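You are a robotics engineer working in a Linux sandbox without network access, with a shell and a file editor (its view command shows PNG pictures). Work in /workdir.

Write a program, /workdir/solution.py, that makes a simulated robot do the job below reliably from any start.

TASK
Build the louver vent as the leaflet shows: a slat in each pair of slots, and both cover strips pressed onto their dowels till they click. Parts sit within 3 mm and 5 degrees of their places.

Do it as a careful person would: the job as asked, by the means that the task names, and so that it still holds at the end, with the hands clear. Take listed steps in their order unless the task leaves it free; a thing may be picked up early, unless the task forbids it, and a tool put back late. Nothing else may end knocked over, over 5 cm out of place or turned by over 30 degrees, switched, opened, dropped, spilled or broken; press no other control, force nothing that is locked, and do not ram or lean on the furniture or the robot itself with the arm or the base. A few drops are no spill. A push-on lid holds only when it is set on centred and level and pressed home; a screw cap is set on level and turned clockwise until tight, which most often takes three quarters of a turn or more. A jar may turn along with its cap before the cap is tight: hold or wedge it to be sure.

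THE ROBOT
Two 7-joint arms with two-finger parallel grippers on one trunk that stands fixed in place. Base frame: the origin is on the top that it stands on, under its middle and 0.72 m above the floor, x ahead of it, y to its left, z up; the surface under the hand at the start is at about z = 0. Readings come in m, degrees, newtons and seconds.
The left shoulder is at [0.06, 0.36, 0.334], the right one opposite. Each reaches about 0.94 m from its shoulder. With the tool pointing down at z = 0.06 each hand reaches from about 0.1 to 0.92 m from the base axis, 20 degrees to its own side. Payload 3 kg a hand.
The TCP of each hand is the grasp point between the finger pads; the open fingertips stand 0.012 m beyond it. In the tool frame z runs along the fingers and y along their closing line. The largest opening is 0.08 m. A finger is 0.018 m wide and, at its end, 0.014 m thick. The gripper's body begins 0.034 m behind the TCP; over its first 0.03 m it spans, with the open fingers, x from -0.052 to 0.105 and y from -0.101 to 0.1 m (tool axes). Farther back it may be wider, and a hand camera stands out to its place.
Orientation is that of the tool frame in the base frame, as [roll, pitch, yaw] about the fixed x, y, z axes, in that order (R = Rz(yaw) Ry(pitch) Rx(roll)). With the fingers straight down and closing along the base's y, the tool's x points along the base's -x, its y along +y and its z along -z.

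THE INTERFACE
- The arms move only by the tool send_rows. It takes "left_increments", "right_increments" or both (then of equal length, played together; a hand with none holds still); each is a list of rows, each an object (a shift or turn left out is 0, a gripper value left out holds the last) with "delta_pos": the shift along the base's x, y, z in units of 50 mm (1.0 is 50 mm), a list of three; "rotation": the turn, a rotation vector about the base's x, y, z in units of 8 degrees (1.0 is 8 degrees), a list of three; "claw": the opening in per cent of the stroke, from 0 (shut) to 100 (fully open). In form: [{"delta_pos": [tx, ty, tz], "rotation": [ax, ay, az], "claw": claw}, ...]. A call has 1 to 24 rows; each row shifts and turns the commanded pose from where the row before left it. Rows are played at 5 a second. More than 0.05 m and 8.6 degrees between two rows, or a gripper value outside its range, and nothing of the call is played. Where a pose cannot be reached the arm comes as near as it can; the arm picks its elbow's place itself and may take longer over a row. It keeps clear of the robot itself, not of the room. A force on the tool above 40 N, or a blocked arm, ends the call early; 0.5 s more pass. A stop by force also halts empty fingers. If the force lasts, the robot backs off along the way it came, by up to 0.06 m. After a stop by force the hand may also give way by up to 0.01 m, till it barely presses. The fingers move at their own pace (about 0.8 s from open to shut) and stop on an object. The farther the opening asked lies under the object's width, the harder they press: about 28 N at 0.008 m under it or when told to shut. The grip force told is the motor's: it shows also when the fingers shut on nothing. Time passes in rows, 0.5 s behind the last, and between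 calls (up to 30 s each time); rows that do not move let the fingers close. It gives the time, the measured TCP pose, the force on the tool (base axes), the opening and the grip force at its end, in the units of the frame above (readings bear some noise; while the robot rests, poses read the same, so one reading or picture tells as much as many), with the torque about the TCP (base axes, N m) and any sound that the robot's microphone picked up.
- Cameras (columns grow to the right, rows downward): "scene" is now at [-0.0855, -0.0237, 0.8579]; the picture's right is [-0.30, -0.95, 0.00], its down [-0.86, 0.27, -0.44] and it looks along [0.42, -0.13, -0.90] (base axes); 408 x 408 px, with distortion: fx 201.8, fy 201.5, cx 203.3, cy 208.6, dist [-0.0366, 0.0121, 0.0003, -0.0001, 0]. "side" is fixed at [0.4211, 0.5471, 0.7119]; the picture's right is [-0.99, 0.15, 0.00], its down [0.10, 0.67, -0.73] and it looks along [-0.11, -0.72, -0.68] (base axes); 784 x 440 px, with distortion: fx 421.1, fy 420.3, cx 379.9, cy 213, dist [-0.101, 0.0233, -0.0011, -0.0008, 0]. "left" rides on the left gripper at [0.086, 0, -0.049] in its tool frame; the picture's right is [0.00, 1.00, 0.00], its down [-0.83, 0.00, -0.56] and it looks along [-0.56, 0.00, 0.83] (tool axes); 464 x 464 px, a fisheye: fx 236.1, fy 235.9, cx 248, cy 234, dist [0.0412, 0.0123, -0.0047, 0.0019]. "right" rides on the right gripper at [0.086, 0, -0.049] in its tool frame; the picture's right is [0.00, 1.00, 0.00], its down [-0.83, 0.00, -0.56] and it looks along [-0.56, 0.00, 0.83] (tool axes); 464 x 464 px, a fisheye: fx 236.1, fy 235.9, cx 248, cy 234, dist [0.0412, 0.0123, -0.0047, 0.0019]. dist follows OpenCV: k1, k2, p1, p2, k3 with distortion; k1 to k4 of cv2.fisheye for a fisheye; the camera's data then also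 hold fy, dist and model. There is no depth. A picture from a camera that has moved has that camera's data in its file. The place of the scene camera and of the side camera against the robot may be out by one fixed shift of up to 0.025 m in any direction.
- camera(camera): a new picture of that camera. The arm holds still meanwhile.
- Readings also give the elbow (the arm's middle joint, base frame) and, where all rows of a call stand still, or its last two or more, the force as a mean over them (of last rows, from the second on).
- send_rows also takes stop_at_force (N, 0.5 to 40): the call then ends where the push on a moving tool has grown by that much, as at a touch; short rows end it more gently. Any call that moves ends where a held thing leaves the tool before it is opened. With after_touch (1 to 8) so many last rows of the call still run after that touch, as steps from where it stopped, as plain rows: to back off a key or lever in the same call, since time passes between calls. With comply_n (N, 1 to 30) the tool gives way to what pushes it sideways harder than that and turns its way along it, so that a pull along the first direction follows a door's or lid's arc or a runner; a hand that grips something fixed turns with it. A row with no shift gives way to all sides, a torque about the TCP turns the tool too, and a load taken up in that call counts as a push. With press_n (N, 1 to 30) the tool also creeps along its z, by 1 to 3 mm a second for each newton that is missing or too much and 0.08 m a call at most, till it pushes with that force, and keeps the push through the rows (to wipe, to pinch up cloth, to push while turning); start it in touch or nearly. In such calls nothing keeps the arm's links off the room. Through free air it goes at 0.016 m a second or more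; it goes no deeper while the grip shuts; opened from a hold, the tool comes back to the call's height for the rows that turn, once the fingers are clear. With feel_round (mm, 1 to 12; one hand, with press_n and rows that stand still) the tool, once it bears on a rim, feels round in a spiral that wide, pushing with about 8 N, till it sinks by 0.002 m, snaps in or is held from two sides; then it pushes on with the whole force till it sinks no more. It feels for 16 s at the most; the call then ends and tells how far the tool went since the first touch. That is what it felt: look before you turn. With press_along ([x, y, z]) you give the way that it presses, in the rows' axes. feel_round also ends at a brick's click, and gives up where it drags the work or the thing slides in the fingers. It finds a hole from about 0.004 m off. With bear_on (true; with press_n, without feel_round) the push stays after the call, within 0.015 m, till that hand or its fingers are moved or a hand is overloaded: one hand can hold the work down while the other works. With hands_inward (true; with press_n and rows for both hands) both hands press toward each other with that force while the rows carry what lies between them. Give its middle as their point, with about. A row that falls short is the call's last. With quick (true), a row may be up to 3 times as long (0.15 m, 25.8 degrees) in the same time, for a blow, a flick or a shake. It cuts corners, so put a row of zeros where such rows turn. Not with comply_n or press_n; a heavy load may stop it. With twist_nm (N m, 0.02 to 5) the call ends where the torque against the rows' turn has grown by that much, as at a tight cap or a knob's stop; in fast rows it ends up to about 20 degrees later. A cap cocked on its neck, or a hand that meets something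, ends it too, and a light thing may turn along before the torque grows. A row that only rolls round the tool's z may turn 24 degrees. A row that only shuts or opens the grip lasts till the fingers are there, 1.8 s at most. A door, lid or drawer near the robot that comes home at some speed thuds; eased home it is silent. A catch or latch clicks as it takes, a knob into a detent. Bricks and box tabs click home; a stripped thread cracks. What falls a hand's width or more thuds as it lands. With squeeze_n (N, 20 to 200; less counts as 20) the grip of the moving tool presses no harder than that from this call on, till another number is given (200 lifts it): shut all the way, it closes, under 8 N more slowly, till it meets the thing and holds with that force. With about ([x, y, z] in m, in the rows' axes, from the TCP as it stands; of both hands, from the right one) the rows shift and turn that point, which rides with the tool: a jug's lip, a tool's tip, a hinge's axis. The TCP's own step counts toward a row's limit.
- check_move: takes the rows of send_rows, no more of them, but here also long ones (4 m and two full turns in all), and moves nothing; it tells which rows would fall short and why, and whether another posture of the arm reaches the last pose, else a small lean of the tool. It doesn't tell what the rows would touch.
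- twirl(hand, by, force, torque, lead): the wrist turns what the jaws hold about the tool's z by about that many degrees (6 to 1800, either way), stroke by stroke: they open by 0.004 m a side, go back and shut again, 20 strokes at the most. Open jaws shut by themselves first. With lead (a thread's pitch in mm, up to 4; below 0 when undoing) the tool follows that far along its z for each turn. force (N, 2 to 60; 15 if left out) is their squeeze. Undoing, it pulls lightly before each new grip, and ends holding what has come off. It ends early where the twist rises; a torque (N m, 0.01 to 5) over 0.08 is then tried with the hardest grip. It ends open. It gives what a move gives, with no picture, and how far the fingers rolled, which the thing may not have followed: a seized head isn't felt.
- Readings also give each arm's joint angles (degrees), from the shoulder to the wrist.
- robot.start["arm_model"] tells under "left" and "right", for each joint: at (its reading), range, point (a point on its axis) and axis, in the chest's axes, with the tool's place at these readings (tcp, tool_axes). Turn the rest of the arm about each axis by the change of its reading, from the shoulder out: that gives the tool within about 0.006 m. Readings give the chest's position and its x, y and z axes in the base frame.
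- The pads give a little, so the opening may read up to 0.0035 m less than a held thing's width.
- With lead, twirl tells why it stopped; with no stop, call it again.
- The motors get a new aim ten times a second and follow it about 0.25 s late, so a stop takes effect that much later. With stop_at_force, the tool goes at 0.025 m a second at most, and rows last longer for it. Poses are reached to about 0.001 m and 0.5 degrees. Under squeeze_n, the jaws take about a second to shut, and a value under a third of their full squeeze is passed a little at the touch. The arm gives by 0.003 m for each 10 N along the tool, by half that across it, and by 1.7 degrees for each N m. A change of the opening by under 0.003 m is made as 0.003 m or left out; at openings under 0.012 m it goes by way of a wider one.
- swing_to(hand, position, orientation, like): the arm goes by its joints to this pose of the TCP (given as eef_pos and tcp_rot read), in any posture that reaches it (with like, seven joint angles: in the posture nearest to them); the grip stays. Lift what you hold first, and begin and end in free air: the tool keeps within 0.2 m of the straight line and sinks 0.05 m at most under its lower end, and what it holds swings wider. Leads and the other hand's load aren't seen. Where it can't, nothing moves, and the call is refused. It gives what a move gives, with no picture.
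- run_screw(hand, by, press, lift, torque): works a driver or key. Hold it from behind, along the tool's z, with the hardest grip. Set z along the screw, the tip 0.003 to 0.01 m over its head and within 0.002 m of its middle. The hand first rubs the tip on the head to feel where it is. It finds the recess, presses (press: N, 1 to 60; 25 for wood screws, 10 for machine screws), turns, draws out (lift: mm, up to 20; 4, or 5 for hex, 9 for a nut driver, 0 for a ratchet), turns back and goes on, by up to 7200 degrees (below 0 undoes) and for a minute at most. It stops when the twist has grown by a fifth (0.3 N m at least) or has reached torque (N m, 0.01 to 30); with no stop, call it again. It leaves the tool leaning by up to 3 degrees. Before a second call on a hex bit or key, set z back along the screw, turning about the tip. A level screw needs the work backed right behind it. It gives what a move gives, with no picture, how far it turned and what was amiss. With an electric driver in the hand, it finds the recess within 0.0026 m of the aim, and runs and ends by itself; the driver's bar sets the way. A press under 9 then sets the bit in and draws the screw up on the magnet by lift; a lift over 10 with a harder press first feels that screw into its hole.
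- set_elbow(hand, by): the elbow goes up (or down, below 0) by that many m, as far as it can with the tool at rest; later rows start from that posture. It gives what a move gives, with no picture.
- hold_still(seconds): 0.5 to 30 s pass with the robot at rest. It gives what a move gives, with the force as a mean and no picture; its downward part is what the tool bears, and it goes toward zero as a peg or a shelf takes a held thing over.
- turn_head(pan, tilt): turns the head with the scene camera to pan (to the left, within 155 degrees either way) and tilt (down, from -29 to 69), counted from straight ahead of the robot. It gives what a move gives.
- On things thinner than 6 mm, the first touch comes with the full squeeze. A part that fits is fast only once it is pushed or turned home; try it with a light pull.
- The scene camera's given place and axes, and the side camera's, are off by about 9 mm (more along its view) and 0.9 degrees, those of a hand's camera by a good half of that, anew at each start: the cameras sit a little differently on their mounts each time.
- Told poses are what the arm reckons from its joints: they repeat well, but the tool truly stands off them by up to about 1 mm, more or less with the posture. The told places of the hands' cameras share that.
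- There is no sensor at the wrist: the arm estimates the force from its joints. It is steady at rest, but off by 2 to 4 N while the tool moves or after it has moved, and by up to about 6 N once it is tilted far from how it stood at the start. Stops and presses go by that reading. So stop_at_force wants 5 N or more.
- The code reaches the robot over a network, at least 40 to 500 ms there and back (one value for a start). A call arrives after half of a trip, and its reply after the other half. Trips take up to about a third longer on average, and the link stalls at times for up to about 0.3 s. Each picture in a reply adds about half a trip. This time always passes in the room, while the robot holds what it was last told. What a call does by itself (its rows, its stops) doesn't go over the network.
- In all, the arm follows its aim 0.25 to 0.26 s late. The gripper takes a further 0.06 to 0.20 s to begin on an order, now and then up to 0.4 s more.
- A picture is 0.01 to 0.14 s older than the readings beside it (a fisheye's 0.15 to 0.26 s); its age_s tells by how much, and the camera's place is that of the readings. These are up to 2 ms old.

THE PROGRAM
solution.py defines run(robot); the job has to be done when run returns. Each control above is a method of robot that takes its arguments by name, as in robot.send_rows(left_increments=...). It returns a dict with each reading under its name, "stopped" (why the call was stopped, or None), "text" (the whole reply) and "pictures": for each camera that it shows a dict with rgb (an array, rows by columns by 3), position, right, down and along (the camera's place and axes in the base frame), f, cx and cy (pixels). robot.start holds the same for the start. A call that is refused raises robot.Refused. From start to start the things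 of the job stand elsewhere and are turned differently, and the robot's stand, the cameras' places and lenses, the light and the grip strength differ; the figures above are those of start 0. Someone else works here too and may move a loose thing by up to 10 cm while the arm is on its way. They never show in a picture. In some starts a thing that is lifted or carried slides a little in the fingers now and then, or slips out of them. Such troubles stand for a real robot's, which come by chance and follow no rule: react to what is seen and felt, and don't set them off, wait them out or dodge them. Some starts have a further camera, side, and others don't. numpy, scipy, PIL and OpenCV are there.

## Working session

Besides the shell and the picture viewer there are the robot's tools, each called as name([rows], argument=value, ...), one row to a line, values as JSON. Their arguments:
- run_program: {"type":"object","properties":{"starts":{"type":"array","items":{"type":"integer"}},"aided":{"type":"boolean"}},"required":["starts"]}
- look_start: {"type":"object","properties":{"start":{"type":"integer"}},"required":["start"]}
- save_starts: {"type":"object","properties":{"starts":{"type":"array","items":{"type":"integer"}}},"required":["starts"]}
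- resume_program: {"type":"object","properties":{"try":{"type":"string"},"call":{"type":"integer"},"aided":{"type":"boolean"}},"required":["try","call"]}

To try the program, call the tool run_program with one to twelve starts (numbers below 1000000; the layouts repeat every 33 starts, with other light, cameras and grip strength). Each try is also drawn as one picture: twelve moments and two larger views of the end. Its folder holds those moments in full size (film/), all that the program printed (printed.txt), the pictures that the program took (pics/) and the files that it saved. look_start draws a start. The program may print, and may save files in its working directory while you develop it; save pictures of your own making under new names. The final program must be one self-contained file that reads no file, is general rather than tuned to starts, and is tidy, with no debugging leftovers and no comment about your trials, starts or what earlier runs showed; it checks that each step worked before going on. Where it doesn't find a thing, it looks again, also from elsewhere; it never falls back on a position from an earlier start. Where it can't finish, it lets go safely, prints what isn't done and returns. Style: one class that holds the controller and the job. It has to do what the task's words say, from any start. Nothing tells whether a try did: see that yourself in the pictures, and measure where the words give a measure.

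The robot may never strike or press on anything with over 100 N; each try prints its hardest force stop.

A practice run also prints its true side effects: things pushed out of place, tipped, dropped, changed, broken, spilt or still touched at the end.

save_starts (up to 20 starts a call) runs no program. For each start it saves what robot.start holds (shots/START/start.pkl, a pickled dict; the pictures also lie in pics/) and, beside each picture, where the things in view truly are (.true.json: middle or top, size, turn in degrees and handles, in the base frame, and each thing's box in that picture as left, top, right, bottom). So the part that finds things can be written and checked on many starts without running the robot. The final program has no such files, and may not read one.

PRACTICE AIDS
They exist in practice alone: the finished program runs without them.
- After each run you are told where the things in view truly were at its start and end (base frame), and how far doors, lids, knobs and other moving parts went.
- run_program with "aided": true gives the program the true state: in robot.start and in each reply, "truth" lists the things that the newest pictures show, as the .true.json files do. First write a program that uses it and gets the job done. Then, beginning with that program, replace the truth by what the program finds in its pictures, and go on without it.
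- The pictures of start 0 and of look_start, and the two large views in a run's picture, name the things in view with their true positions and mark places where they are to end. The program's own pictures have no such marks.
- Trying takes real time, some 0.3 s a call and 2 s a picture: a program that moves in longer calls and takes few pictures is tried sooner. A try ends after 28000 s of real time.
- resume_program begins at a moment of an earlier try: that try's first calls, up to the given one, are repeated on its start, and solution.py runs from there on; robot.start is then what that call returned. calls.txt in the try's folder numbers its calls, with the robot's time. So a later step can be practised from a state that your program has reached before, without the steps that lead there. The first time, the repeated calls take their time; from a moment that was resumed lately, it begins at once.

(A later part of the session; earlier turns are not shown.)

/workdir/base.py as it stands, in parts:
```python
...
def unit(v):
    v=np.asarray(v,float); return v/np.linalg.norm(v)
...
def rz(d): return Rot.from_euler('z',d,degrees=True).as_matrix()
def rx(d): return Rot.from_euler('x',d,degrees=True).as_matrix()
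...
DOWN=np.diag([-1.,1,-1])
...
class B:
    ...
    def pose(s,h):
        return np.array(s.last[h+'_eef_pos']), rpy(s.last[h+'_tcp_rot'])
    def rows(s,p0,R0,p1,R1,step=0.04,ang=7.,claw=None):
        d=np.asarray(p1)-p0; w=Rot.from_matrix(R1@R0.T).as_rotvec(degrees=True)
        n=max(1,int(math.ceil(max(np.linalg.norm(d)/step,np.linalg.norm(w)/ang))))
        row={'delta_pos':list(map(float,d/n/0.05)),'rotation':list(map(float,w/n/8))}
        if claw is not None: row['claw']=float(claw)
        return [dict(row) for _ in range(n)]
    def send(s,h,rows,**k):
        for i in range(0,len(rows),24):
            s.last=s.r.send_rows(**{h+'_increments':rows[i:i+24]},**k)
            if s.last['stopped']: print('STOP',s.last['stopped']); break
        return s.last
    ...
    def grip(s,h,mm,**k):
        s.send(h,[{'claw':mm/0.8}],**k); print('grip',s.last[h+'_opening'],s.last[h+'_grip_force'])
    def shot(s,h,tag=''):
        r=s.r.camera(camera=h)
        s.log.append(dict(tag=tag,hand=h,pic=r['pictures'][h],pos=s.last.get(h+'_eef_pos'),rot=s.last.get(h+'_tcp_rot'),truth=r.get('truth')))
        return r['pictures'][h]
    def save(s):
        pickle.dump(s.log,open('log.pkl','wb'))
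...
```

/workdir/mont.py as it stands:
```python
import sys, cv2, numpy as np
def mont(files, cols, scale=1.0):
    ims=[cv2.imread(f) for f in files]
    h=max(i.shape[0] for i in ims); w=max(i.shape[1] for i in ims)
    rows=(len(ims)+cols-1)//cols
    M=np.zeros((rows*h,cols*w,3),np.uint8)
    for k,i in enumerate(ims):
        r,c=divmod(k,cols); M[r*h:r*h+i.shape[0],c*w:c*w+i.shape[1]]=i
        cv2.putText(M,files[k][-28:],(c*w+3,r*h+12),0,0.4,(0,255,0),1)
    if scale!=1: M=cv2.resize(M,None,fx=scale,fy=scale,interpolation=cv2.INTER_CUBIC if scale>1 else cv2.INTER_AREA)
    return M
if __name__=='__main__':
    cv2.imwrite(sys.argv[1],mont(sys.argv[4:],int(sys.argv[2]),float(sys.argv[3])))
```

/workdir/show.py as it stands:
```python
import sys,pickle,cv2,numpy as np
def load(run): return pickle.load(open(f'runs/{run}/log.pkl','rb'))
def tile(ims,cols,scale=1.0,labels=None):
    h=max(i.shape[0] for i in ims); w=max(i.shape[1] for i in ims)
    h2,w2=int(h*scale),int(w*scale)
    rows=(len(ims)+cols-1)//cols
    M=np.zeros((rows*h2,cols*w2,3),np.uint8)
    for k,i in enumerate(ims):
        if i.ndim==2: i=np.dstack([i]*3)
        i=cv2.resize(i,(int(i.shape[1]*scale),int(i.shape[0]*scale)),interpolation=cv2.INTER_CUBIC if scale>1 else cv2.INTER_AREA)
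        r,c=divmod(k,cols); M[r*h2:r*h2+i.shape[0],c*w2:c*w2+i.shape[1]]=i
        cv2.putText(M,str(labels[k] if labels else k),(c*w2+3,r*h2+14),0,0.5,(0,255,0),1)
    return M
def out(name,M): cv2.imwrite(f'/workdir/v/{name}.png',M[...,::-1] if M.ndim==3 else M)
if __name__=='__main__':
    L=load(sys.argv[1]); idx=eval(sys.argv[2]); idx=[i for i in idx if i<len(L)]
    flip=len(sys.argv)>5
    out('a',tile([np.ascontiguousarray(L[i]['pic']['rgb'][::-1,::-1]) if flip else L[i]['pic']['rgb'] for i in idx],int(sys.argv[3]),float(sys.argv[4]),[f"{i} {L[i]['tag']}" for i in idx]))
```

View /workdir/v/a.png

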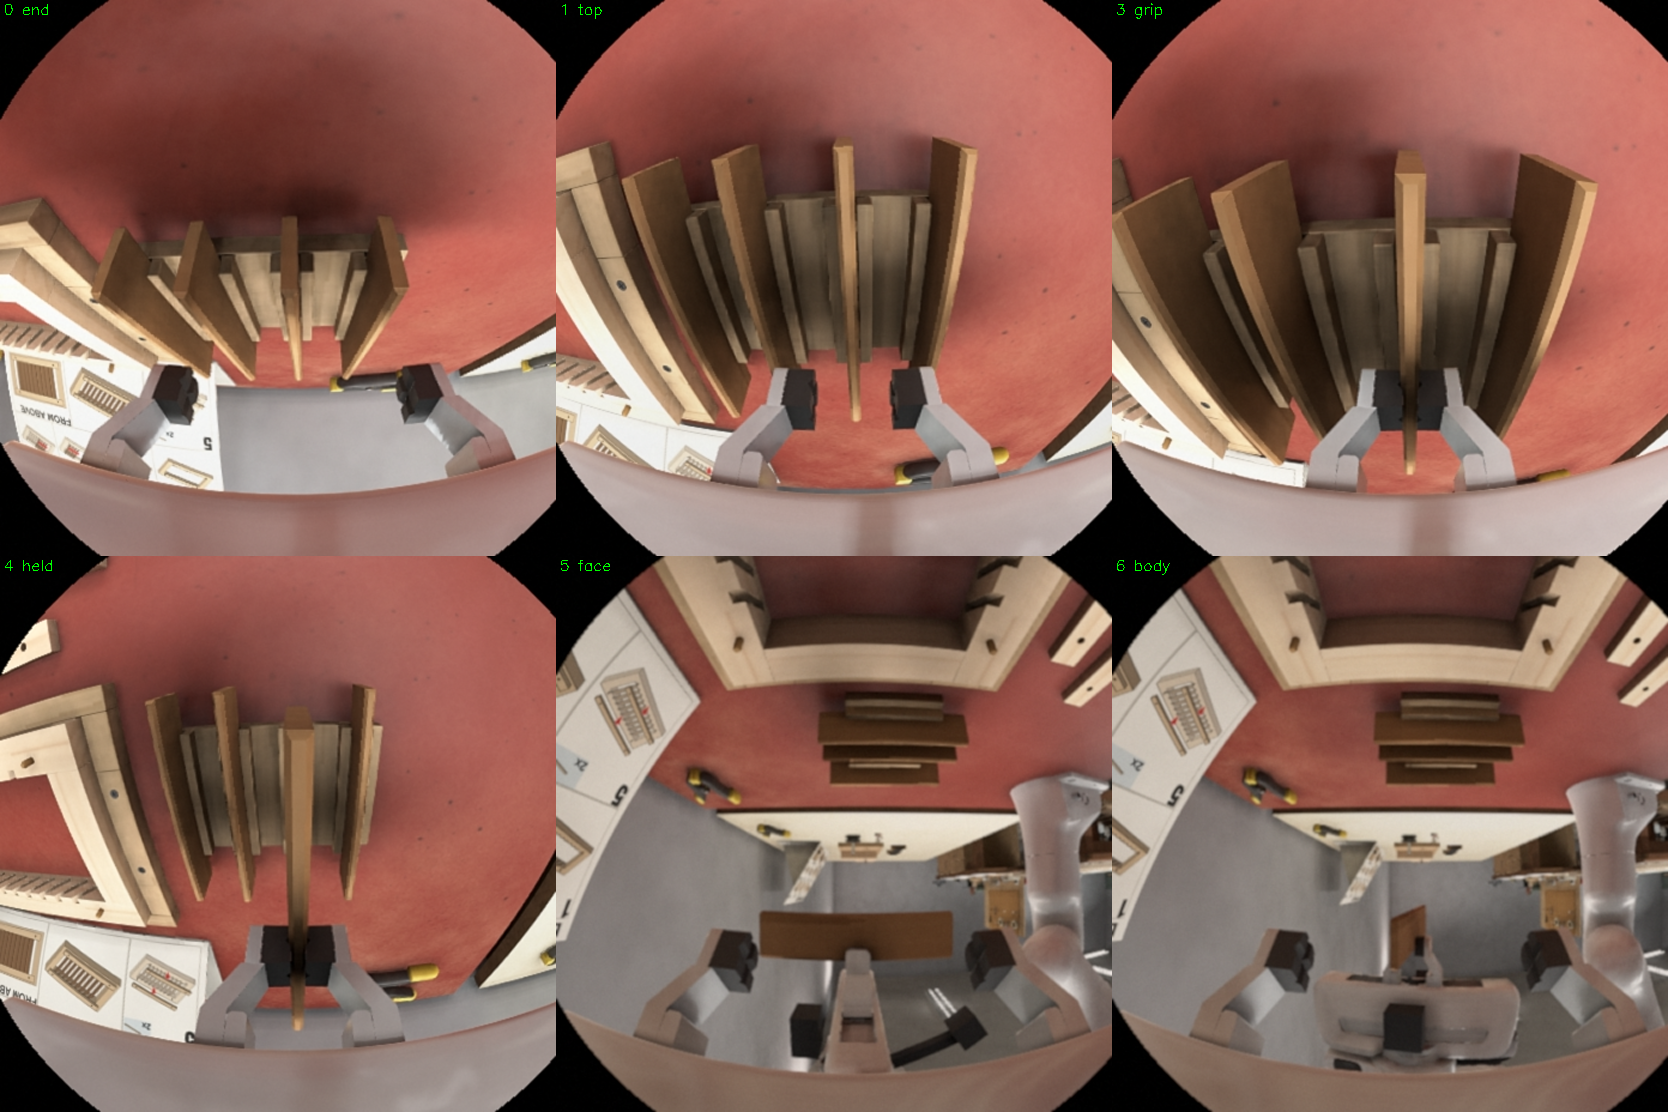

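```bash
cd /workdir; python3 - <<'E'
from vis0 import *
L=load('005_start0')
g=lambda i,x,y,s:np.clip((L[i]['pic']['rgb'][y:y+s,x:x+s]/255.)**0.7*255*1.15,0,255).astype(np.uint8)
ims=[g(3,210,115,80),g(3,330,115,80),g(3,210,325,80),g(0,200,170,80),g(5,160,280,80),g(6,265,330,80)]
out('a',tile(ims,3,6))
E
```

```text
(no output)
```

View /workdir/v/a.png

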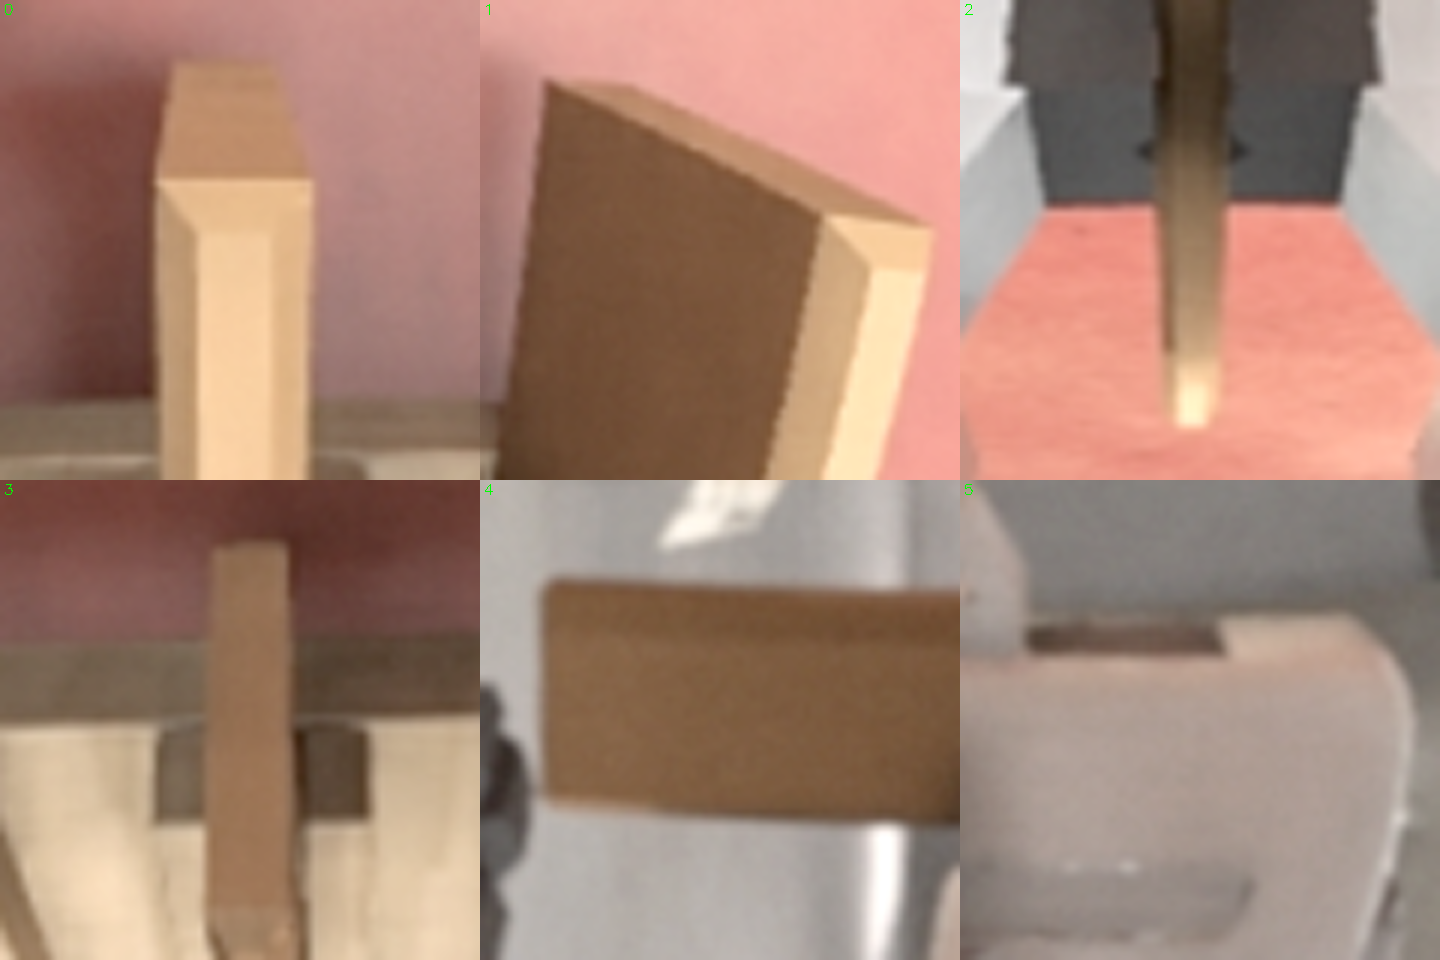

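```bash
cd /workdir; cat >> base.py <<'E'

class C(B):
    def __init__(s,robot):
        super().__init__(robot); s.cmd={h:s.pose(h) for h in ('left','right')}
    def go(s,h,p,R=None,step=0.04,ang=7.,claw=None,**k):
        p0,R0=s.cmd[h]
        if R is None: R=R0
        s.send(h,s.rows(p0,R0,p,R,step,ang,claw),**k)
        s.cmd[h]=s.pose(h) if s.last['stopped'] else (np.array(p,float),R)
    def info(s,h,tag,near):
        t=min((t for t in s.last['truth'] if t['name']=='louver slat'),key=lambda t:np.linalg.norm(np.array(t['centre'])-near))
        p,R=s.pose(h)
        print(tag,'err',np.round((p-s.cmd[h][0])*1e3,1),'F',s.last[h+'_contact_force'],'op',s.last[h+'_opening'],s.last[h+'_grip_force'],'slat',np.round((np.array(t['centre'])-near)*1e3),t['yaw'],t['tilt'],s.last.get('sound',''))
E
cat base.py > solution.py; cat >> solution.py <<'E'
def run(robot):
    b=C(robot)
    b.go('left',[0.45,0.25,0.25],DOWN)
    h='right'
    def W(u,z,k): return np.array([0.445,-0.13-(0.1275-0.028*k+u*1e-3),0.0355+z*1e-3])
    for k in range(4):
        c=np.array([0.3,-0.456,0])+(2-k)*0.04*np.array([np.sin(np.radians(34)),np.cos(np.radians(34)),0])
        R=rz(-34)@DOWN
        b.go(h,c+[0,0,0.12],R,claw=30)
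        b.go(h,c+[0,0,0.0525],R,step=0.02)
        b.grip(h,0)
        b.go(h,c+[0,0,0.13],R,step=0.02)
        home=W(-15.2,-15.2,k)
        def at(top,th):   # slat top centre (u,z) mm
            t=np.radians(th); return W(top[0]+2*np.sin(t),top[1]+2*np.cos(t),k), rx(th)@DOWN
        b.go(h,W(20,90,k),DOWN)
        b.go(h,*at((16.2+6,27.4+12),32)); b.shot(h); b.info(h,'hover',home)
        b.go(h,*at((16.2+.5,27.4+.8),32),step=0.004); b.shot(h); b.info(h,'in',home)
        if k in (0,2):
            b.send(h,[{'claw':15}]); b.shot(h); b.info(h,'cage',home)
            for top,th in [((18,24),31),((19.5,21),30),((21,20),29)]:
                b.go(h,*at(top,th),step=0.002); b.shot(h); b.info(h,str(top),home)
        else:
            for top,th in [((17,24),31),((17,20.5),29),((17,17),27)]:
                b.go(h,*at(top,th),step=0.002); b.shot(h); b.info(h,str(top),home)
            b.send(h,[{'claw':15}]); b.shot(h); b.info(h,'cage',home)
        b.send(h,[{'claw':25}]); b.info(h,'open',home)
        b.go(h,*at((40,50),28),step=0.01); b.shot(h); b.info(h,'away',home)
        b.go(h,W(20,90,k),DOWN)
    b.save()
E
```

```text
(no output)
```

run_program(starts=[0], aided=true)

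```text
start 0: the program ran to its end; ended at 87 s after 85 calls; force stops 0; side effects: none; picture: runs/006_start0/film.png
truly, at the start (base frame, m): louver slat middle [0.409, 0.246, 0.031], turned -88.0 degrees; louver slat middle [0.41, 0.206, 0.031], turned -88.0 degrees; louver slat middle [0.412, 0.166, 0.031], turned -88.0 degrees; louver slat middle [0.413, 0.126, 0.031], turned -88.0 degrees; louver slat middle [0.345, -0.39, 0.031], turned -124.0 degrees; louver slat middle [0.322, -0.423, 0.031], turned -124.0 degrees; louver slat middle [0.3, -0.456, 0.031], turned -124.0 degrees; louver slat middle [0.278, -0.489, 0.031], turned -124.0 degrees; louver slat middle [0.256, -0.523, 0.031], turned -124.0 degrees; cover strip middle [0.215, -0.083, 0.006], turned -92.0 degrees; cover strip middle [0.276, -0.134, 0.006], turned -89.0 degrees; leaflet middle [0.702, -0.117, 0.133], turned -93.0 degrees; slat stand middle [0.3, -0.456, 0.012], turned -34.0 degrees; louver frame middle [0.445, -0.13, 0.023], turned -90.0 degrees; slat stand middle [0.411, 0.186, 0.012], turned 2.0 degrees
truly, at the end (base frame, m): louver slat middle [0.409, 0.246, 0.031], turned -88.0 degrees; louver slat middle [0.41, 0.206, 0.031], turned -88.0 degrees; louver slat middle [0.412, 0.166, 0.031], turned -88.0 degrees; louver slat middle [0.413, 0.126, 0.031], turned -88.0 degrees; louver slat middle [0.445, -0.242, 0.02], turned -90.0 degrees; louver slat middle [0.445, -0.214, 0.02], turned -90.0 degrees; louver slat middle [0.322, -0.406, 0.026], turned -124.0 degrees; louver slat middle [0.279, -0.488, 0.031], turned -124.0 degrees; louver slat middle [0.256, -0.523, 0.031], turned -124.0 degrees; cover strip middle [0.215, -0.083, 0.006], turned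 -92.0 degrees; cover strip middle [0.276, -0.134, 0.006], turned -89.0 degrees; slat stand middle [0.3, -0.456, 0.012], turned -34.0 degrees; slat stand middle [0.411, 0.186, 0.012], turned 2.0 degrees; louver frame middle [0.445, -0.13, 0.023], turned -90.0 degrees; spring clamp middle [0.751, 0.336, 0.012], turned -98.0 degrees
.4 0.7 1.3] F [-0.3, 6.4, 5.7] op 0.0193 0.0 slat [ 0.  0. -0.] -90.0 45 
away err [-0.4 -0.5 -0.9] F [-1.9, 4.5, 0.4] op 0.0202 0.0 slat [ 0.  0. -0.] -90.0 45 
grip 0.0053 28.0
hover err [ 0.1 -0.   0. ] F [-0.9, 3.3, 1.0] op 0.0053 28.4 slat [  0. -28.  -0.] -90.0 45 
in err [-0.1 -0.3  0.1] F [-0.8, 4.1, -0.4] op 0.0053 27.9 slat [  0. -28.  -0.] -90.0 45 
(17, 24) err [0.1 0.3 2.3] F [-0.5, 5.3, 5.2] op 0.0053 27.2 slat [  0. -28.  -0.] -90.0 45 
(17, 20.5) err [0.4 0.4 3.5] F [-1.6, 7.4, 12.3] op 0.0055 28.0 slat [  0. -28.  -0.] -90.0 45 
(17, 17) err [1.  0.6 3.2] F [-2.0, 7.6, 12.1] op 0.0064 27.8 slat [  0. -28.  -0.] -90.0 45 
cage err [1.  1.8 4.1] F [0.1, 4.7, 2.5] op 0.0122 0.1 slat [ 0.  0. -0.] -90.0 45 
open err [1.  1.8 4. ] F [0.1, 4.8, 2.5] op 0.02 0.1 slat [ 0.  0. -0.] -90.0 45 
away err [-0.1 -0.3  0.2] F [-0.9, 4.7, -0.1] op 0.02 0.0 slat [ 0.  0. -0.] -90.0 45 
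grip 0.0053 27.8
hover err [-122.3 -198.8    3.3] F [-0.6, 5.5, -0.1] op 0.0053 27.8 slat [  0. -28.  -0.] -90.0 45 
in err [-122.2 -199.7    5.4] F [-2.7, 0.5, 5.0] op 0.0053 28.0 slat [  0. -28.  -0.] -90.0 45 
cage err [-122.  -199.8    5.2] F [-2.9, 3.8, 1.7] op 0.0122 0.1 slat [  0. -28.  -0.] -90.0 45 
(18, 24) err [-121.8 -198.6    3.9] F [-2.4, 2.4, 2.2] op 0.0122 0.2 slat [  0. -28.  -0.] -90.0 45 
(19.5, 21) err [-122.4 -198.4    4.3] F [-1.5, 2.8, 0.0] op 0.0122 0.0 slat [  0. -28.  -0.] -90.0 45 
(21, 20) err [-121.8 -198.8    4. ] F [-1.9, 3.0, -0.4] op 0.0122 0.0 slat [  0. -28.  -0.] -90.0 45 
open err [-121.7 -198.9    4. ] F [-1.6, 3.0, -1.1] op 0.0202 0.0 slat [  0. -28.  -0.] -90.0 45 
away err [-122.3 -198.5    3.8] F [-1.8, 3.2, -0.1] op 0.0202 0.0 slat [  0. -28.  -0.] -90.0 45 
grip 0.0 21.0
hover err [-117.9 -217.9   12.2] F [-1.4, 3.4, 1.5] op 0.0 20.5 slat [  0. -56.  -0.] -90.0 45 
in err [-117.6 -218.7   12. ] F [-2.2, 4.1, 2.0] op 0.0 21.2 slat [  0. -56.  -0.] -90.0 45 
(17, 24) err [-117.7 -218.5   12. ] F [-1.6, 4.2, 1.9] op 0.0 21.5 slat [  0. -56.  -0.] -90.0 45 
(17, 20.5) err [-117.8 -218.3   11.7] F [-2.2, 3.5, 0.0] op 0.0 20.8 slat [  0. -56.  -0.] -90.0 45 
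(17, 17) err [-117.5 -218.7   11.9] F [-0.9, 3.0, 2.7] op 0.0 20.9 slat [  0. -56.  -0.] -90.0 45 
cage err [-117.5 -218.7   11.9] F [-0.9, 3.2, 2.8] op 0.012 0.1 slat [  0. -56.  -0.] -90.0 45 
open err [-117.5 -218.7   11.8] F [-0.9, 3.2, 2.8] op 0.02 0.0 slat [  0. -56.  -0.] -90.0 45 
away err [-118.2 -218.3   12.2] F [-1.5, 5.4, -0.5] op 0.02 0.0 slat [  0. -56.  -0.] -90.0 45
```

```bash
cd /workdir; head -12 runs/006_start0/printed.txt; sed -n 38,50p runs/006_start0/calls.txt; python3 show.py 006_start0 '[0,1,2,3,5,6]' 3 1
```

```text
grip 0.0053 28.1
hover err [ 1.1 -0.2  0.6] F [0.0, 3.1, 2.0] op 0.0053 28.3 slat [  1. -27.  39.] -90.0 32 
in err [ 0.  -0.3  0.8] F [-0.2, 2.4, 2.3] op 0.0053 28.3 slat [  0. -22.  28.] -90.0 32 
cage err [-0.2 -0.4 -0.3] F [0.2, 2.8, 3.2] op 0.0122 0.0 slat [ 0.  0. -0.] -90.0 45 
(18, 24) err [ 0.5 -0.3  0.7] F [-0.5, 4.5, 1.0] op 0.0122 0.1 slat [ 0.  0. -0.] -90.0 45 
(19.5, 21) err [ 0.1 -0.3  0.2] F [-1.1, 3.6, 2.4] op 0.0122 0.0 slat [ 0.  0. -0.] -90.0 45 
(21, 20) err [ 0.4 -0.2  0.2] F [-1.8, 2.9, 2.2] op 0.0122 0.0 slat [ 0.  0. -0.] -90.0 45 
open err [0.4 0.7 1.3] F [-0.3, 6.4, 5.7] op 0.0193 0.0 slat [ 0.  0. -0.] -90.0 45 
away err [-0.4 -0.5 -0.9] F [-1.9, 4.5, 0.4] op 0.0202 0.0 slat [ 0.  0. -0.] -90.0 45 
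grip 0.0053 28.0
hover err [ 0.1 -0.   0. ] F [-0.9, 3.3, 1.0] op 0.0053 28.4 slat [  0. -28.  -0.] -90.0 45 
in err [-0.1 -0.3  0.1] F [-0.8, 4.1, -0.4] op 0.0053 27.9 slat [  0. -28.  -0.] -90.0 45 
38 41.8 s send_rows
39 41.9 s camera
40 43.0 s send_rows
41 44.7 s send_rows
42 44.8 s camera
43 46.3 s send_rows
44 48.8 s send_rows
45 50.3 s send_rows
46 51.3 s send_rows
47 52.7 s send_rows
48 53.8 s send_rows
49 55.4 s send_rows
50 55.6 s camera
```

View /workdir/v/a.png

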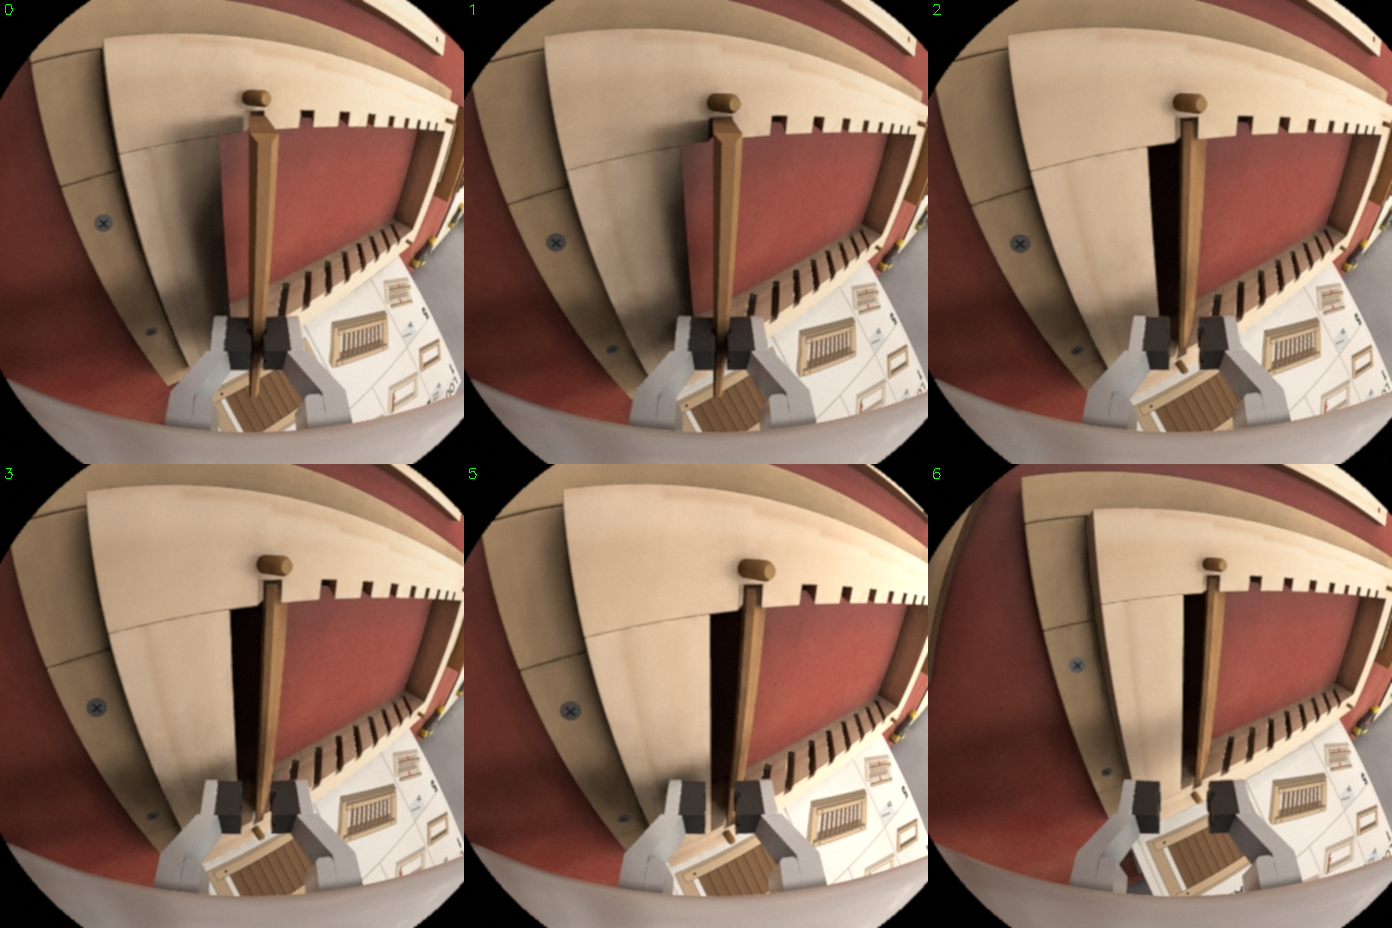

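View /workdir/runs/006_start0/film.png

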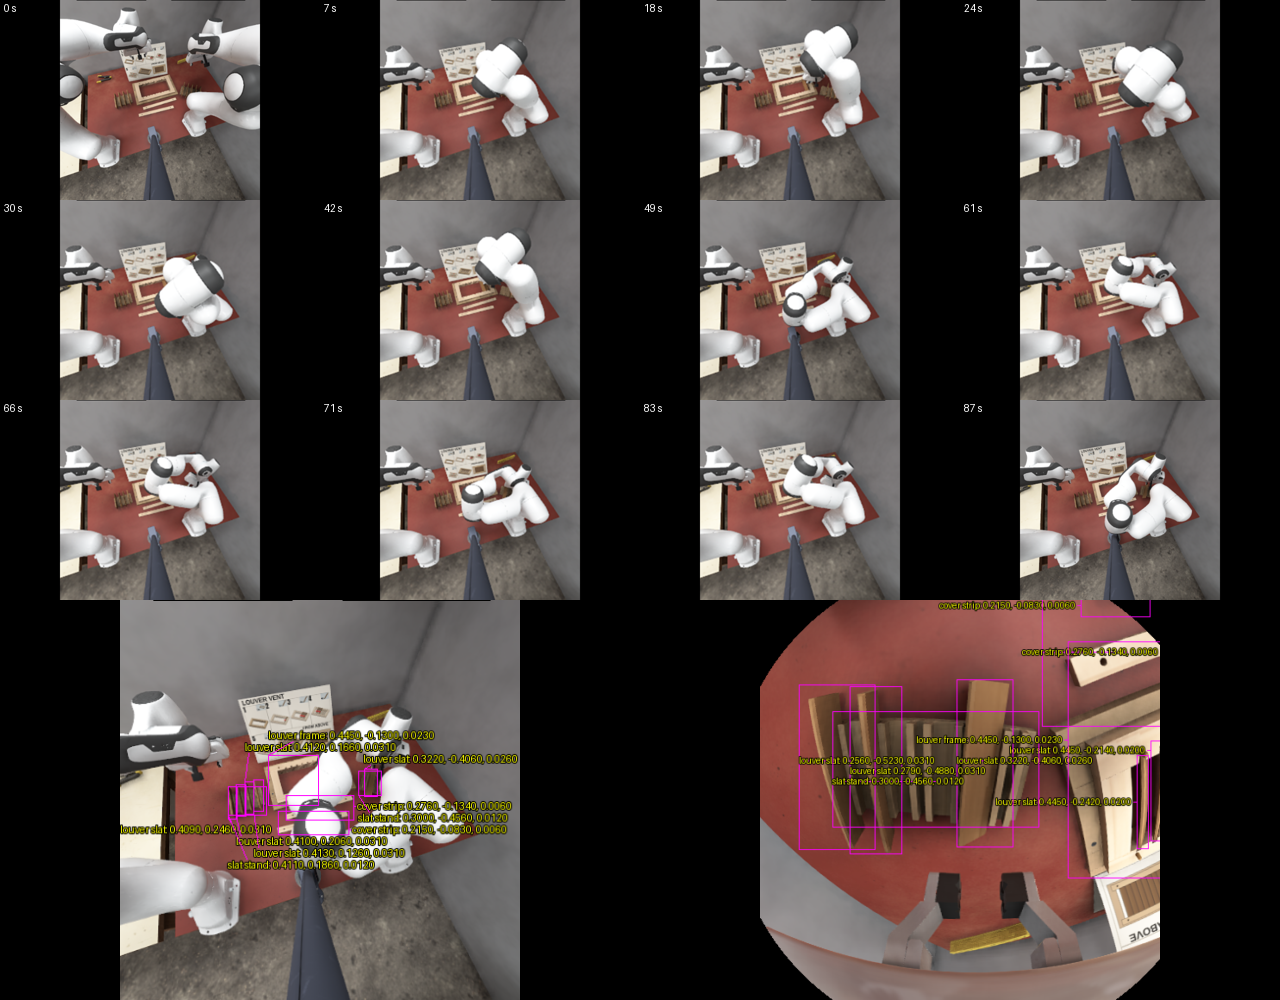

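```bash
cd /workdir; cat > kin.py <<'E'
import pickle, numpy as np
from base import *
class Arm:
    def __init__(s,start,h):
        m=start['arm_model'][h]; o=np.array(start['chest position'])
        s.at=np.array(m['at']); s.rng=np.array(m['range']); s.pt=np.array(m['point'])+o; s.ax=np.array([unit(a) for a in m['axis']])
        s.tcp=np.array(m['tcp'])+o; u,_,v=np.linalg.svd(np.array(m['tool_axes']).T); s.R=u@v
    def fk(s,q):
        R=np.eye(3); t=np.zeros(3); P=[];A=[]
        Q=Rot.from_rotvec(s.ax*np.radians(q-s.at)[:,None]).as_matrix()
        for i in range(7):
            P.append(R@s.pt[i]+t); A.append(R@s.ax[i])
            t=t+R@(s.pt[i]-Q[i]@s.pt[i]); R=R@Q[i]
        return R@s.tcp+t,R@s.R,np.array(P),np.array(A)
    def ik(s,p,R,q,fix=None,n=60):
        q=np.array(q,float)
        for _ in range(n):
            t,T,P,A=s.fk(q); e=np.r_[p-t,0.3*Rot.from_matrix(R@T.T).as_rotvec()]
            if np.linalg.norm(e)<2e-4: return q
            J=np.r_[np.cross(A,t-P).T,0.3*A.T]
            if fix is not None: J[:,fix]=0
            d=np.degrees(J.T@np.linalg.solve(J@J.T+1e-4*np.eye(6),e)); q+=d/max(1,abs(d).max()/15)
        return None
if __name__=='__main__':
    st=pickle.load(open('shots/0/start.pkl','rb')); a=Arm(st,'right')
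    for p,yaw in [([0.256,-0.523,0.052],-34),([0.3,-0.456,0.12],-34),([0.319,-0.346,0.052],0),([0.26,-0.36,0.052],0)]:
        print(p)
        for sg in (1,-1):
          q=np.array([-20,0,0,165,0,15,0.])
          for q5 in range(10,160,20):
            q[4]=sg*q5; r=a.ik(np.array(p),rz(yaw)@DOWN,q,fix=4,n=200)
            if r is not None: q=r; print('  ',np.round(q),np.round(a.fk(q)[2][[3,4]],2).tolist())
E
python3 kin.py; python3 mont.py v/a.png 2 1 shots/{1,28,16,7}/pics/000_side.png
```

```text
[0.256, -0.523, 0.052]
   [-42.   3.   6. 179.  10.  -2. -12.] [[0.14, -0.42, 0.65], [0.2, -0.46, 0.26]]
   [-42.   3.  12. 178.  30.  -1. -26.] [[0.15, -0.41, 0.64], [0.21, -0.45, 0.26]]
   [-24.   4.  -0. 176.  50.   0. -40.] [[0.16, -0.4, 0.64], [0.23, -0.44, 0.26]]
   [ 19.   8. -39. 172.  70.   5. -55.] [[0.18, -0.37, 0.64], [0.25, -0.44, 0.26]]
   [ 62.  32. -74. 170.  90.  30. -65.] [[0.22, -0.23, 0.59], [0.27, -0.44, 0.26]]
   [ 84.  89. -70. 172. 110.  87. -55.] [[0.17, -0.05, 0.31], [0.25, -0.44, 0.26]]
   [102. 119. -52. 176. 130. 117. -40.] [[0.07, -0.1, 0.13], [0.23, -0.44, 0.26]]
   [119. 130. -31. 178. 150. 129. -26.] [[0.0, -0.17, 0.08], [0.21, -0.45, 0.26]]
   [-36.   3.  -7. 179. -10.  -2.   1.] [[0.13, -0.43, 0.65], [0.18, -0.47, 0.26]]
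   [-37.   3. -12. 178. -30.  -1.  14.] [[0.13, -0.43, 0.64], [0.17, -0.49, 0.26]]
   [-55.   4.   0. 176. -50.   0.  29.] [[0.12, -0.45, 0.64], [0.17, -0.52, 0.26]]
   [-99.   8.  39. 172. -70.   5.  44.] [[0.1, -0.47, 0.64], [0.17, -0.54, 0.26]]
   [-142.   32.   74.  170.  -90.   30.   53.] [[-0.04, -0.54, 0.59], [0.17, -0.55, 0.26]]
   [-163.   89.   70.  172. -110.   87.   44.] [[-0.22, -0.53, 0.31], [0.17, -0.54, 0.26]]
   [-181.  119.   52.  176. -130.  117.   29.] [[-0.19, -0.42, 0.13], [0.17, -0.52, 0.26]]
   [-198.  130.   31.  178. -150.  129.   14.] [[-0.14, -0.34, 0.08], [0.17, -0.49, 0.26]]
[0.3, -0.456, 0.12]
   [-27. -22.   9. 181.  10.  21.   6.] [[0.03, -0.33, 0.66], [0.22, -0.41, 0.33]]
   [-40. -23.  30. 180.  30.  23.  -6.] [[0.04, -0.29, 0.65], [0.23, -0.4, 0.33]]
   [-56. -28.  53. 178.  50.  29. -19.] [[0.06, -0.24, 0.64], [0.25, -0.39, 0.33]]
   [-72. -44.  74. 176.  70.  45. -31.] [[0.07, -0.14, 0.58], [0.26, -0.38, 0.33]]
   [-78. -85.  91. 174.  90.  85. -38.] [[0.07, -0.03, 0.36], [0.27, -0.37, 0.33]]
   [ -71. -128.  107.  176.  110.  127.  -31.] [[0.06, -0.11, 0.12], [0.26, -0.38, 0.33]]
   [ -56. -146.  128.  178.  130.  145.  -19.] [[0.04, -0.21, 0.04], [0.25, -0.39, 0.33]]
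   [ -40. -152.  150.  180.  150.  152.   -6.] [[0.02, -0.27, 0.02], [0.23, -0.4, 0.33]]
   [-16. -22.  -9. 181. -10.  21.  18.] [[0.02, -0.36, 0.66], [0.22, -0.43, 0.33]]
   [ -4. -23. -30. 180. -30.  23.  31.] [[-0.0, -0.4, 0.65], [0.21, -0.45, 0.33]]
   [ 13. -28. -53. 178. -50.  29.  43.] [[-0.03, -0.45, 0.64], [0.21, -0.47, 0.33]]
   [ 28. -44. -74. 176. -70.  45.  56.] [[-0.08, -0.53, 0.58], [0.22, -0.49, 0.33]]
   [ 34. -85. -91. 174. -90.  85.  62.] [[-0.15, -0.61, 0.36], [0.22, -0.5, 0.33]]
   [  27. -128. -107.  176. -110.  127.   56.] [[-0.11, -0.54, 0.12], [0.22, -0.49, 0.33]]
   [  12. -146. -128.  178. -130.  145.   43.] [[-0.06, -0.45, 0.04], [0.21, -0.47, 0.33]]
   [  -4. -152. -150.  180. -150.  152.   31.] [[-0.03, -0.4, 0.02], [0.21, -0.45, 0.33]]
[0.319, -0.346, 0.052]
   [  1.   3.   5. 178.  10.  -2.  -4.] [[0.16, -0.35, 0.65], [0.23, -0.34, 0.26]]
   [  4.   4.   8. 177.  30.  -1. -17.] [[0.16, -0.34, 0.64], [0.23, -0.32, 0.26]]
   [ 24.   5.  -6. 175.  50.   1. -32.] [[0.16, -0.32, 0.64], [0.24, -0.3, 0.26]]
   [ 65.   8. -42. 172.  70.   6. -47.] [[0.15, -0.29, 0.64], [0.26, -0.28, 0.26]]
   [105.  33. -74. 169.  90.  32. -56.] [[0.09, -0.15, 0.59], [0.27, -0.27, 0.26]]
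   [126.  91. -70. 172. 110.  88. -46.] [[-0.06, -0.06, 0.3], [0.26, -0.28, 0.26]]
   [144. 121. -52. 175. 130. 117. -32.] [[-0.1, -0.16, 0.13], [0.24, -0.3, 0.26]]
   [161. 132. -31. 177. 150. 129. -17.] [[-0.1, -0.26, 0.07], [0.24, -0.32, 0.26]]
   [  4.   3.  -4. 178. -10.  -2.  10.] [[0.16, -0.36, 0.65], [0.23, -0.36, 0.26]]
   [  1.   4.  -8. 177. -30.  -1.  23.] [[0.16, -0.37, 0.64], [0.24, -0.38, 0.26]]
   [-18.   5.   6. 175. -50.   1.  38.] [[0.17, -0.39, 0.64], [0.25, -0.4, 0.26]]
   [-59.   8.  42. 172. -70.   6.  53.] [[0.16, -0.42, 0.64], [0.27, -0.42, 0.26]]
   [-99.  33.  74. 169. -90.  32.  62.] [[0.11, -0.56, 0.59], [0.28, -0.42, 0.26]]
   [-120.   91.   70.  172. -110.   88.   53.] [[-0.03, -0.67, 0.3], [0.27, -0.42, 0.26]]
   [-138.  121.   52.  175. -130.  117.   38.] [[-0.08, -0.57, 0.13], [0.25, -0.4, 0.26]]
   [-155.  132.   31.  177. -150.  129.   23.] [[-0.09, -0.48, 0.07], [0.24, -0.38, 0.26]]
[0.26, -0.36, 0.052]
   [ 77.  -1. -73. 188.  10.  -7.  -6.] [[0.14, -0.36, 0.65], [0.17, -0.35, 0.26]]
   [101.  -4. -90. 187.  30.  -8. -19.] [[0.15, -0.36, 0.65], [0.18, -0.33, 0.26]]
   [115.  -6. -98. 184.  50.  -8. -33.] [[0.15, -0.37, 0.65], [0.19, -0.31, 0.26]]
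   [ 126.   -9. -105.  181.   70.   -9.  -49.] [[0.17, -0.37, 0.64], [0.2, -0.29, 0.26]]
   [ 156.   -9. -134.  171.  110.   -7.  -89.] [[0.18, -0.35, 0.64], [0.26, -0.27, 0.26]]
   [ 163.  -11. -145.  166.  130.   -8. -113.] [[0.19, -0.35, 0.63], [0.29, -0.28, 0.26]]
   [ 170.  -12. -158.  162.  150.   -9. -139.] [[0.2, -0.35, 0.63], [0.33, -0.3, 0.26]]
   [-77.  -1.  73. 188. -10.  -7.   6.] [[0.14, -0.36, 0.65], [0.17, -0.37, 0.26]]
   [-102.   -4.   90.  187.  -30.   -8.   19.] [[0.15, -0.36, 0.65], [0.18, -0.39, 0.26]]
   [-115.   -6.   98.  184.  -50.   -8.   33.] [[0.15, -0.35, 0.65], [0.19, -0.41, 0.26]]
   [-126.   -9.  105.  181.  -70.  -10.   49.] [[0.17, -0.35, 0.64], [0.2, -0.43, 0.26]]
   [-156.   -9.  134.  171. -110.   -7.   88.] [[0.18, -0.37, 0.64], [0.26, -0.45, 0.26]]
   [-163.  -11.  145.  166. -130.   -8.  113.] [[0.19, -0.37, 0.63], [0.29, -0.44, 0.26]]
   [-170.  -12.  158.  162. -150.   -9.  139.] [[0.2, -0.37, 0.63], [0.33, -0.42, 0.26]]
```

View /workdir/v/a.png

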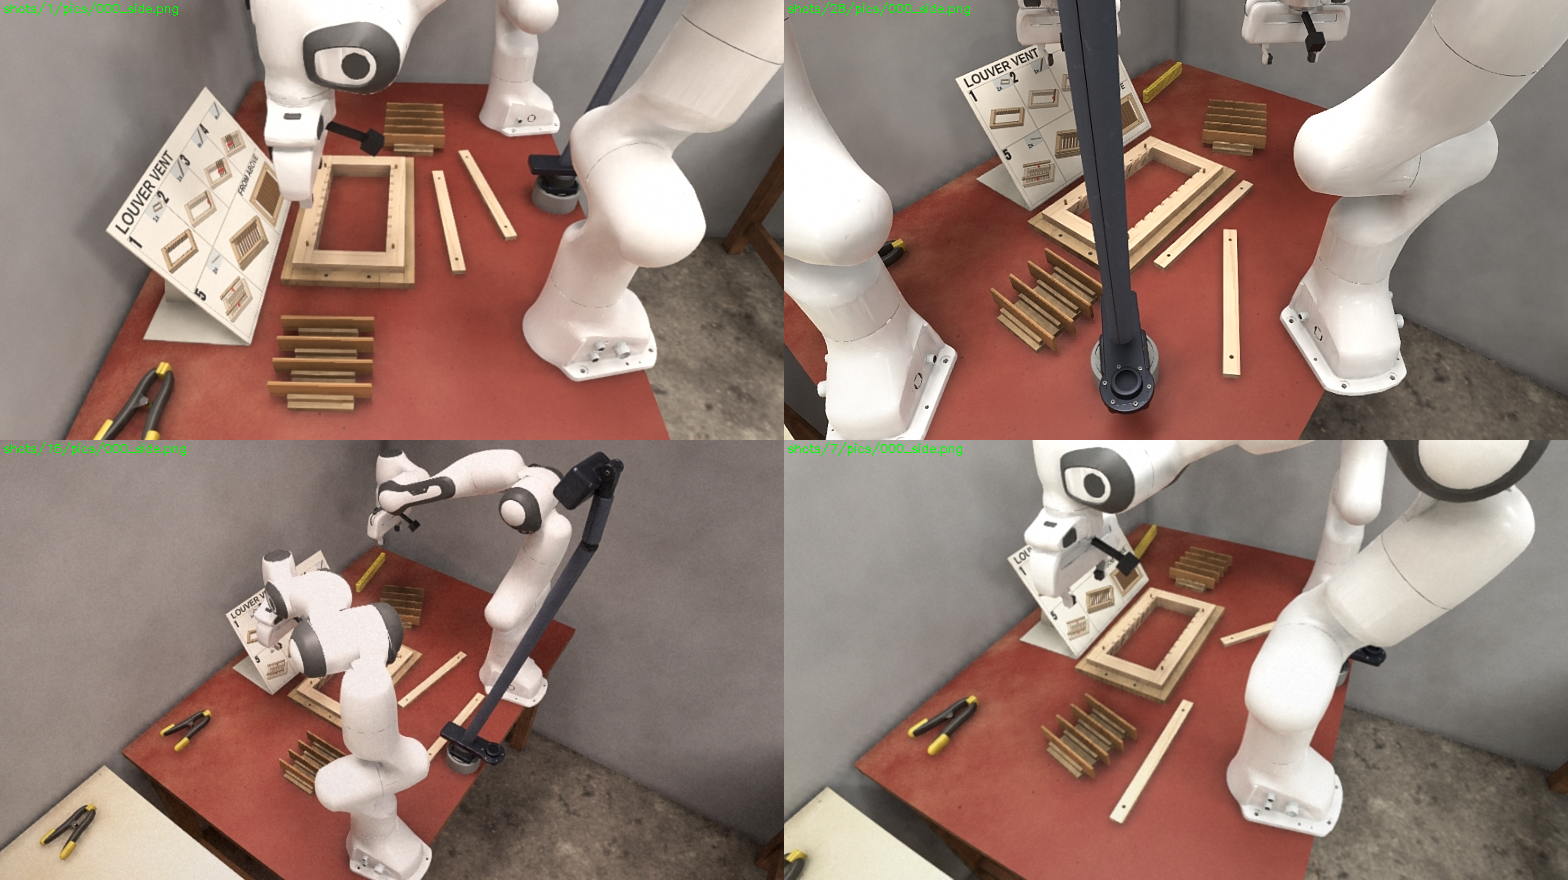

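```bash
cd /workdir; cat > col.py <<'E'
from vis0 import *
import json,glob
ims=[];rows=[]
for i,h in [(1,'left'),(2,'right'),(9,'right'),(10,'right'),(16,'right'),(7,'left'),(12,'right'),(28,'right')]:
    s=pickle.load(open(f'shots/{i}/start.pkl','rb')); p=s['pictures'][h]
    im=cv2.GaussianBlur(p['rgb'].astype(np.float32),(0,0),0.8); l=np.log(im+6)
    a=l[...,0]-l[...,1]; b=l[...,1]-l[...,2]
    m=(a-b>0.3); ta,tb=np.median(a[m]),np.median(b[m])
    print(i,h,'table',round(ta,2),round(tb,2),np.median(im[m],0))
    f=lambda x,lo,hi:np.clip((x-lo)/(hi-lo)*255,0,255).astype(np.uint8)[:300]
    rows.append([p['rgb'][:300],f(a-ta,-0.8,0.2),f(b-tb,-0.2,0.6),f(b-tb-0.5*(a-ta),-0.1,0.7)])
out('a',tile(sum(rows,[]),4,0.8))
E
python3 col.py
```

```text
1 left table 0.57 0.11 [153.80841  83.85821  75.23232]
2 right table 0.57 0.12 [85.17825  44.523438 38.125156]
9 right table 0.62 0.18 [183.57759  93.44009  76.30877]
10 right table 0.59 0.11 [112.40027   58.507706  51.72613 ]
16 right table 0.63 0.15 [110.583145  54.58531   45.525063]
7 left table 0.55 0.14 [152.68228   83.18588   71.238525]
12 right table 0.6 0.13 [131.04333  65.69716  55.89481]
28 right table 0.66 0.16 [152.06425   75.420616  63.165573]
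```

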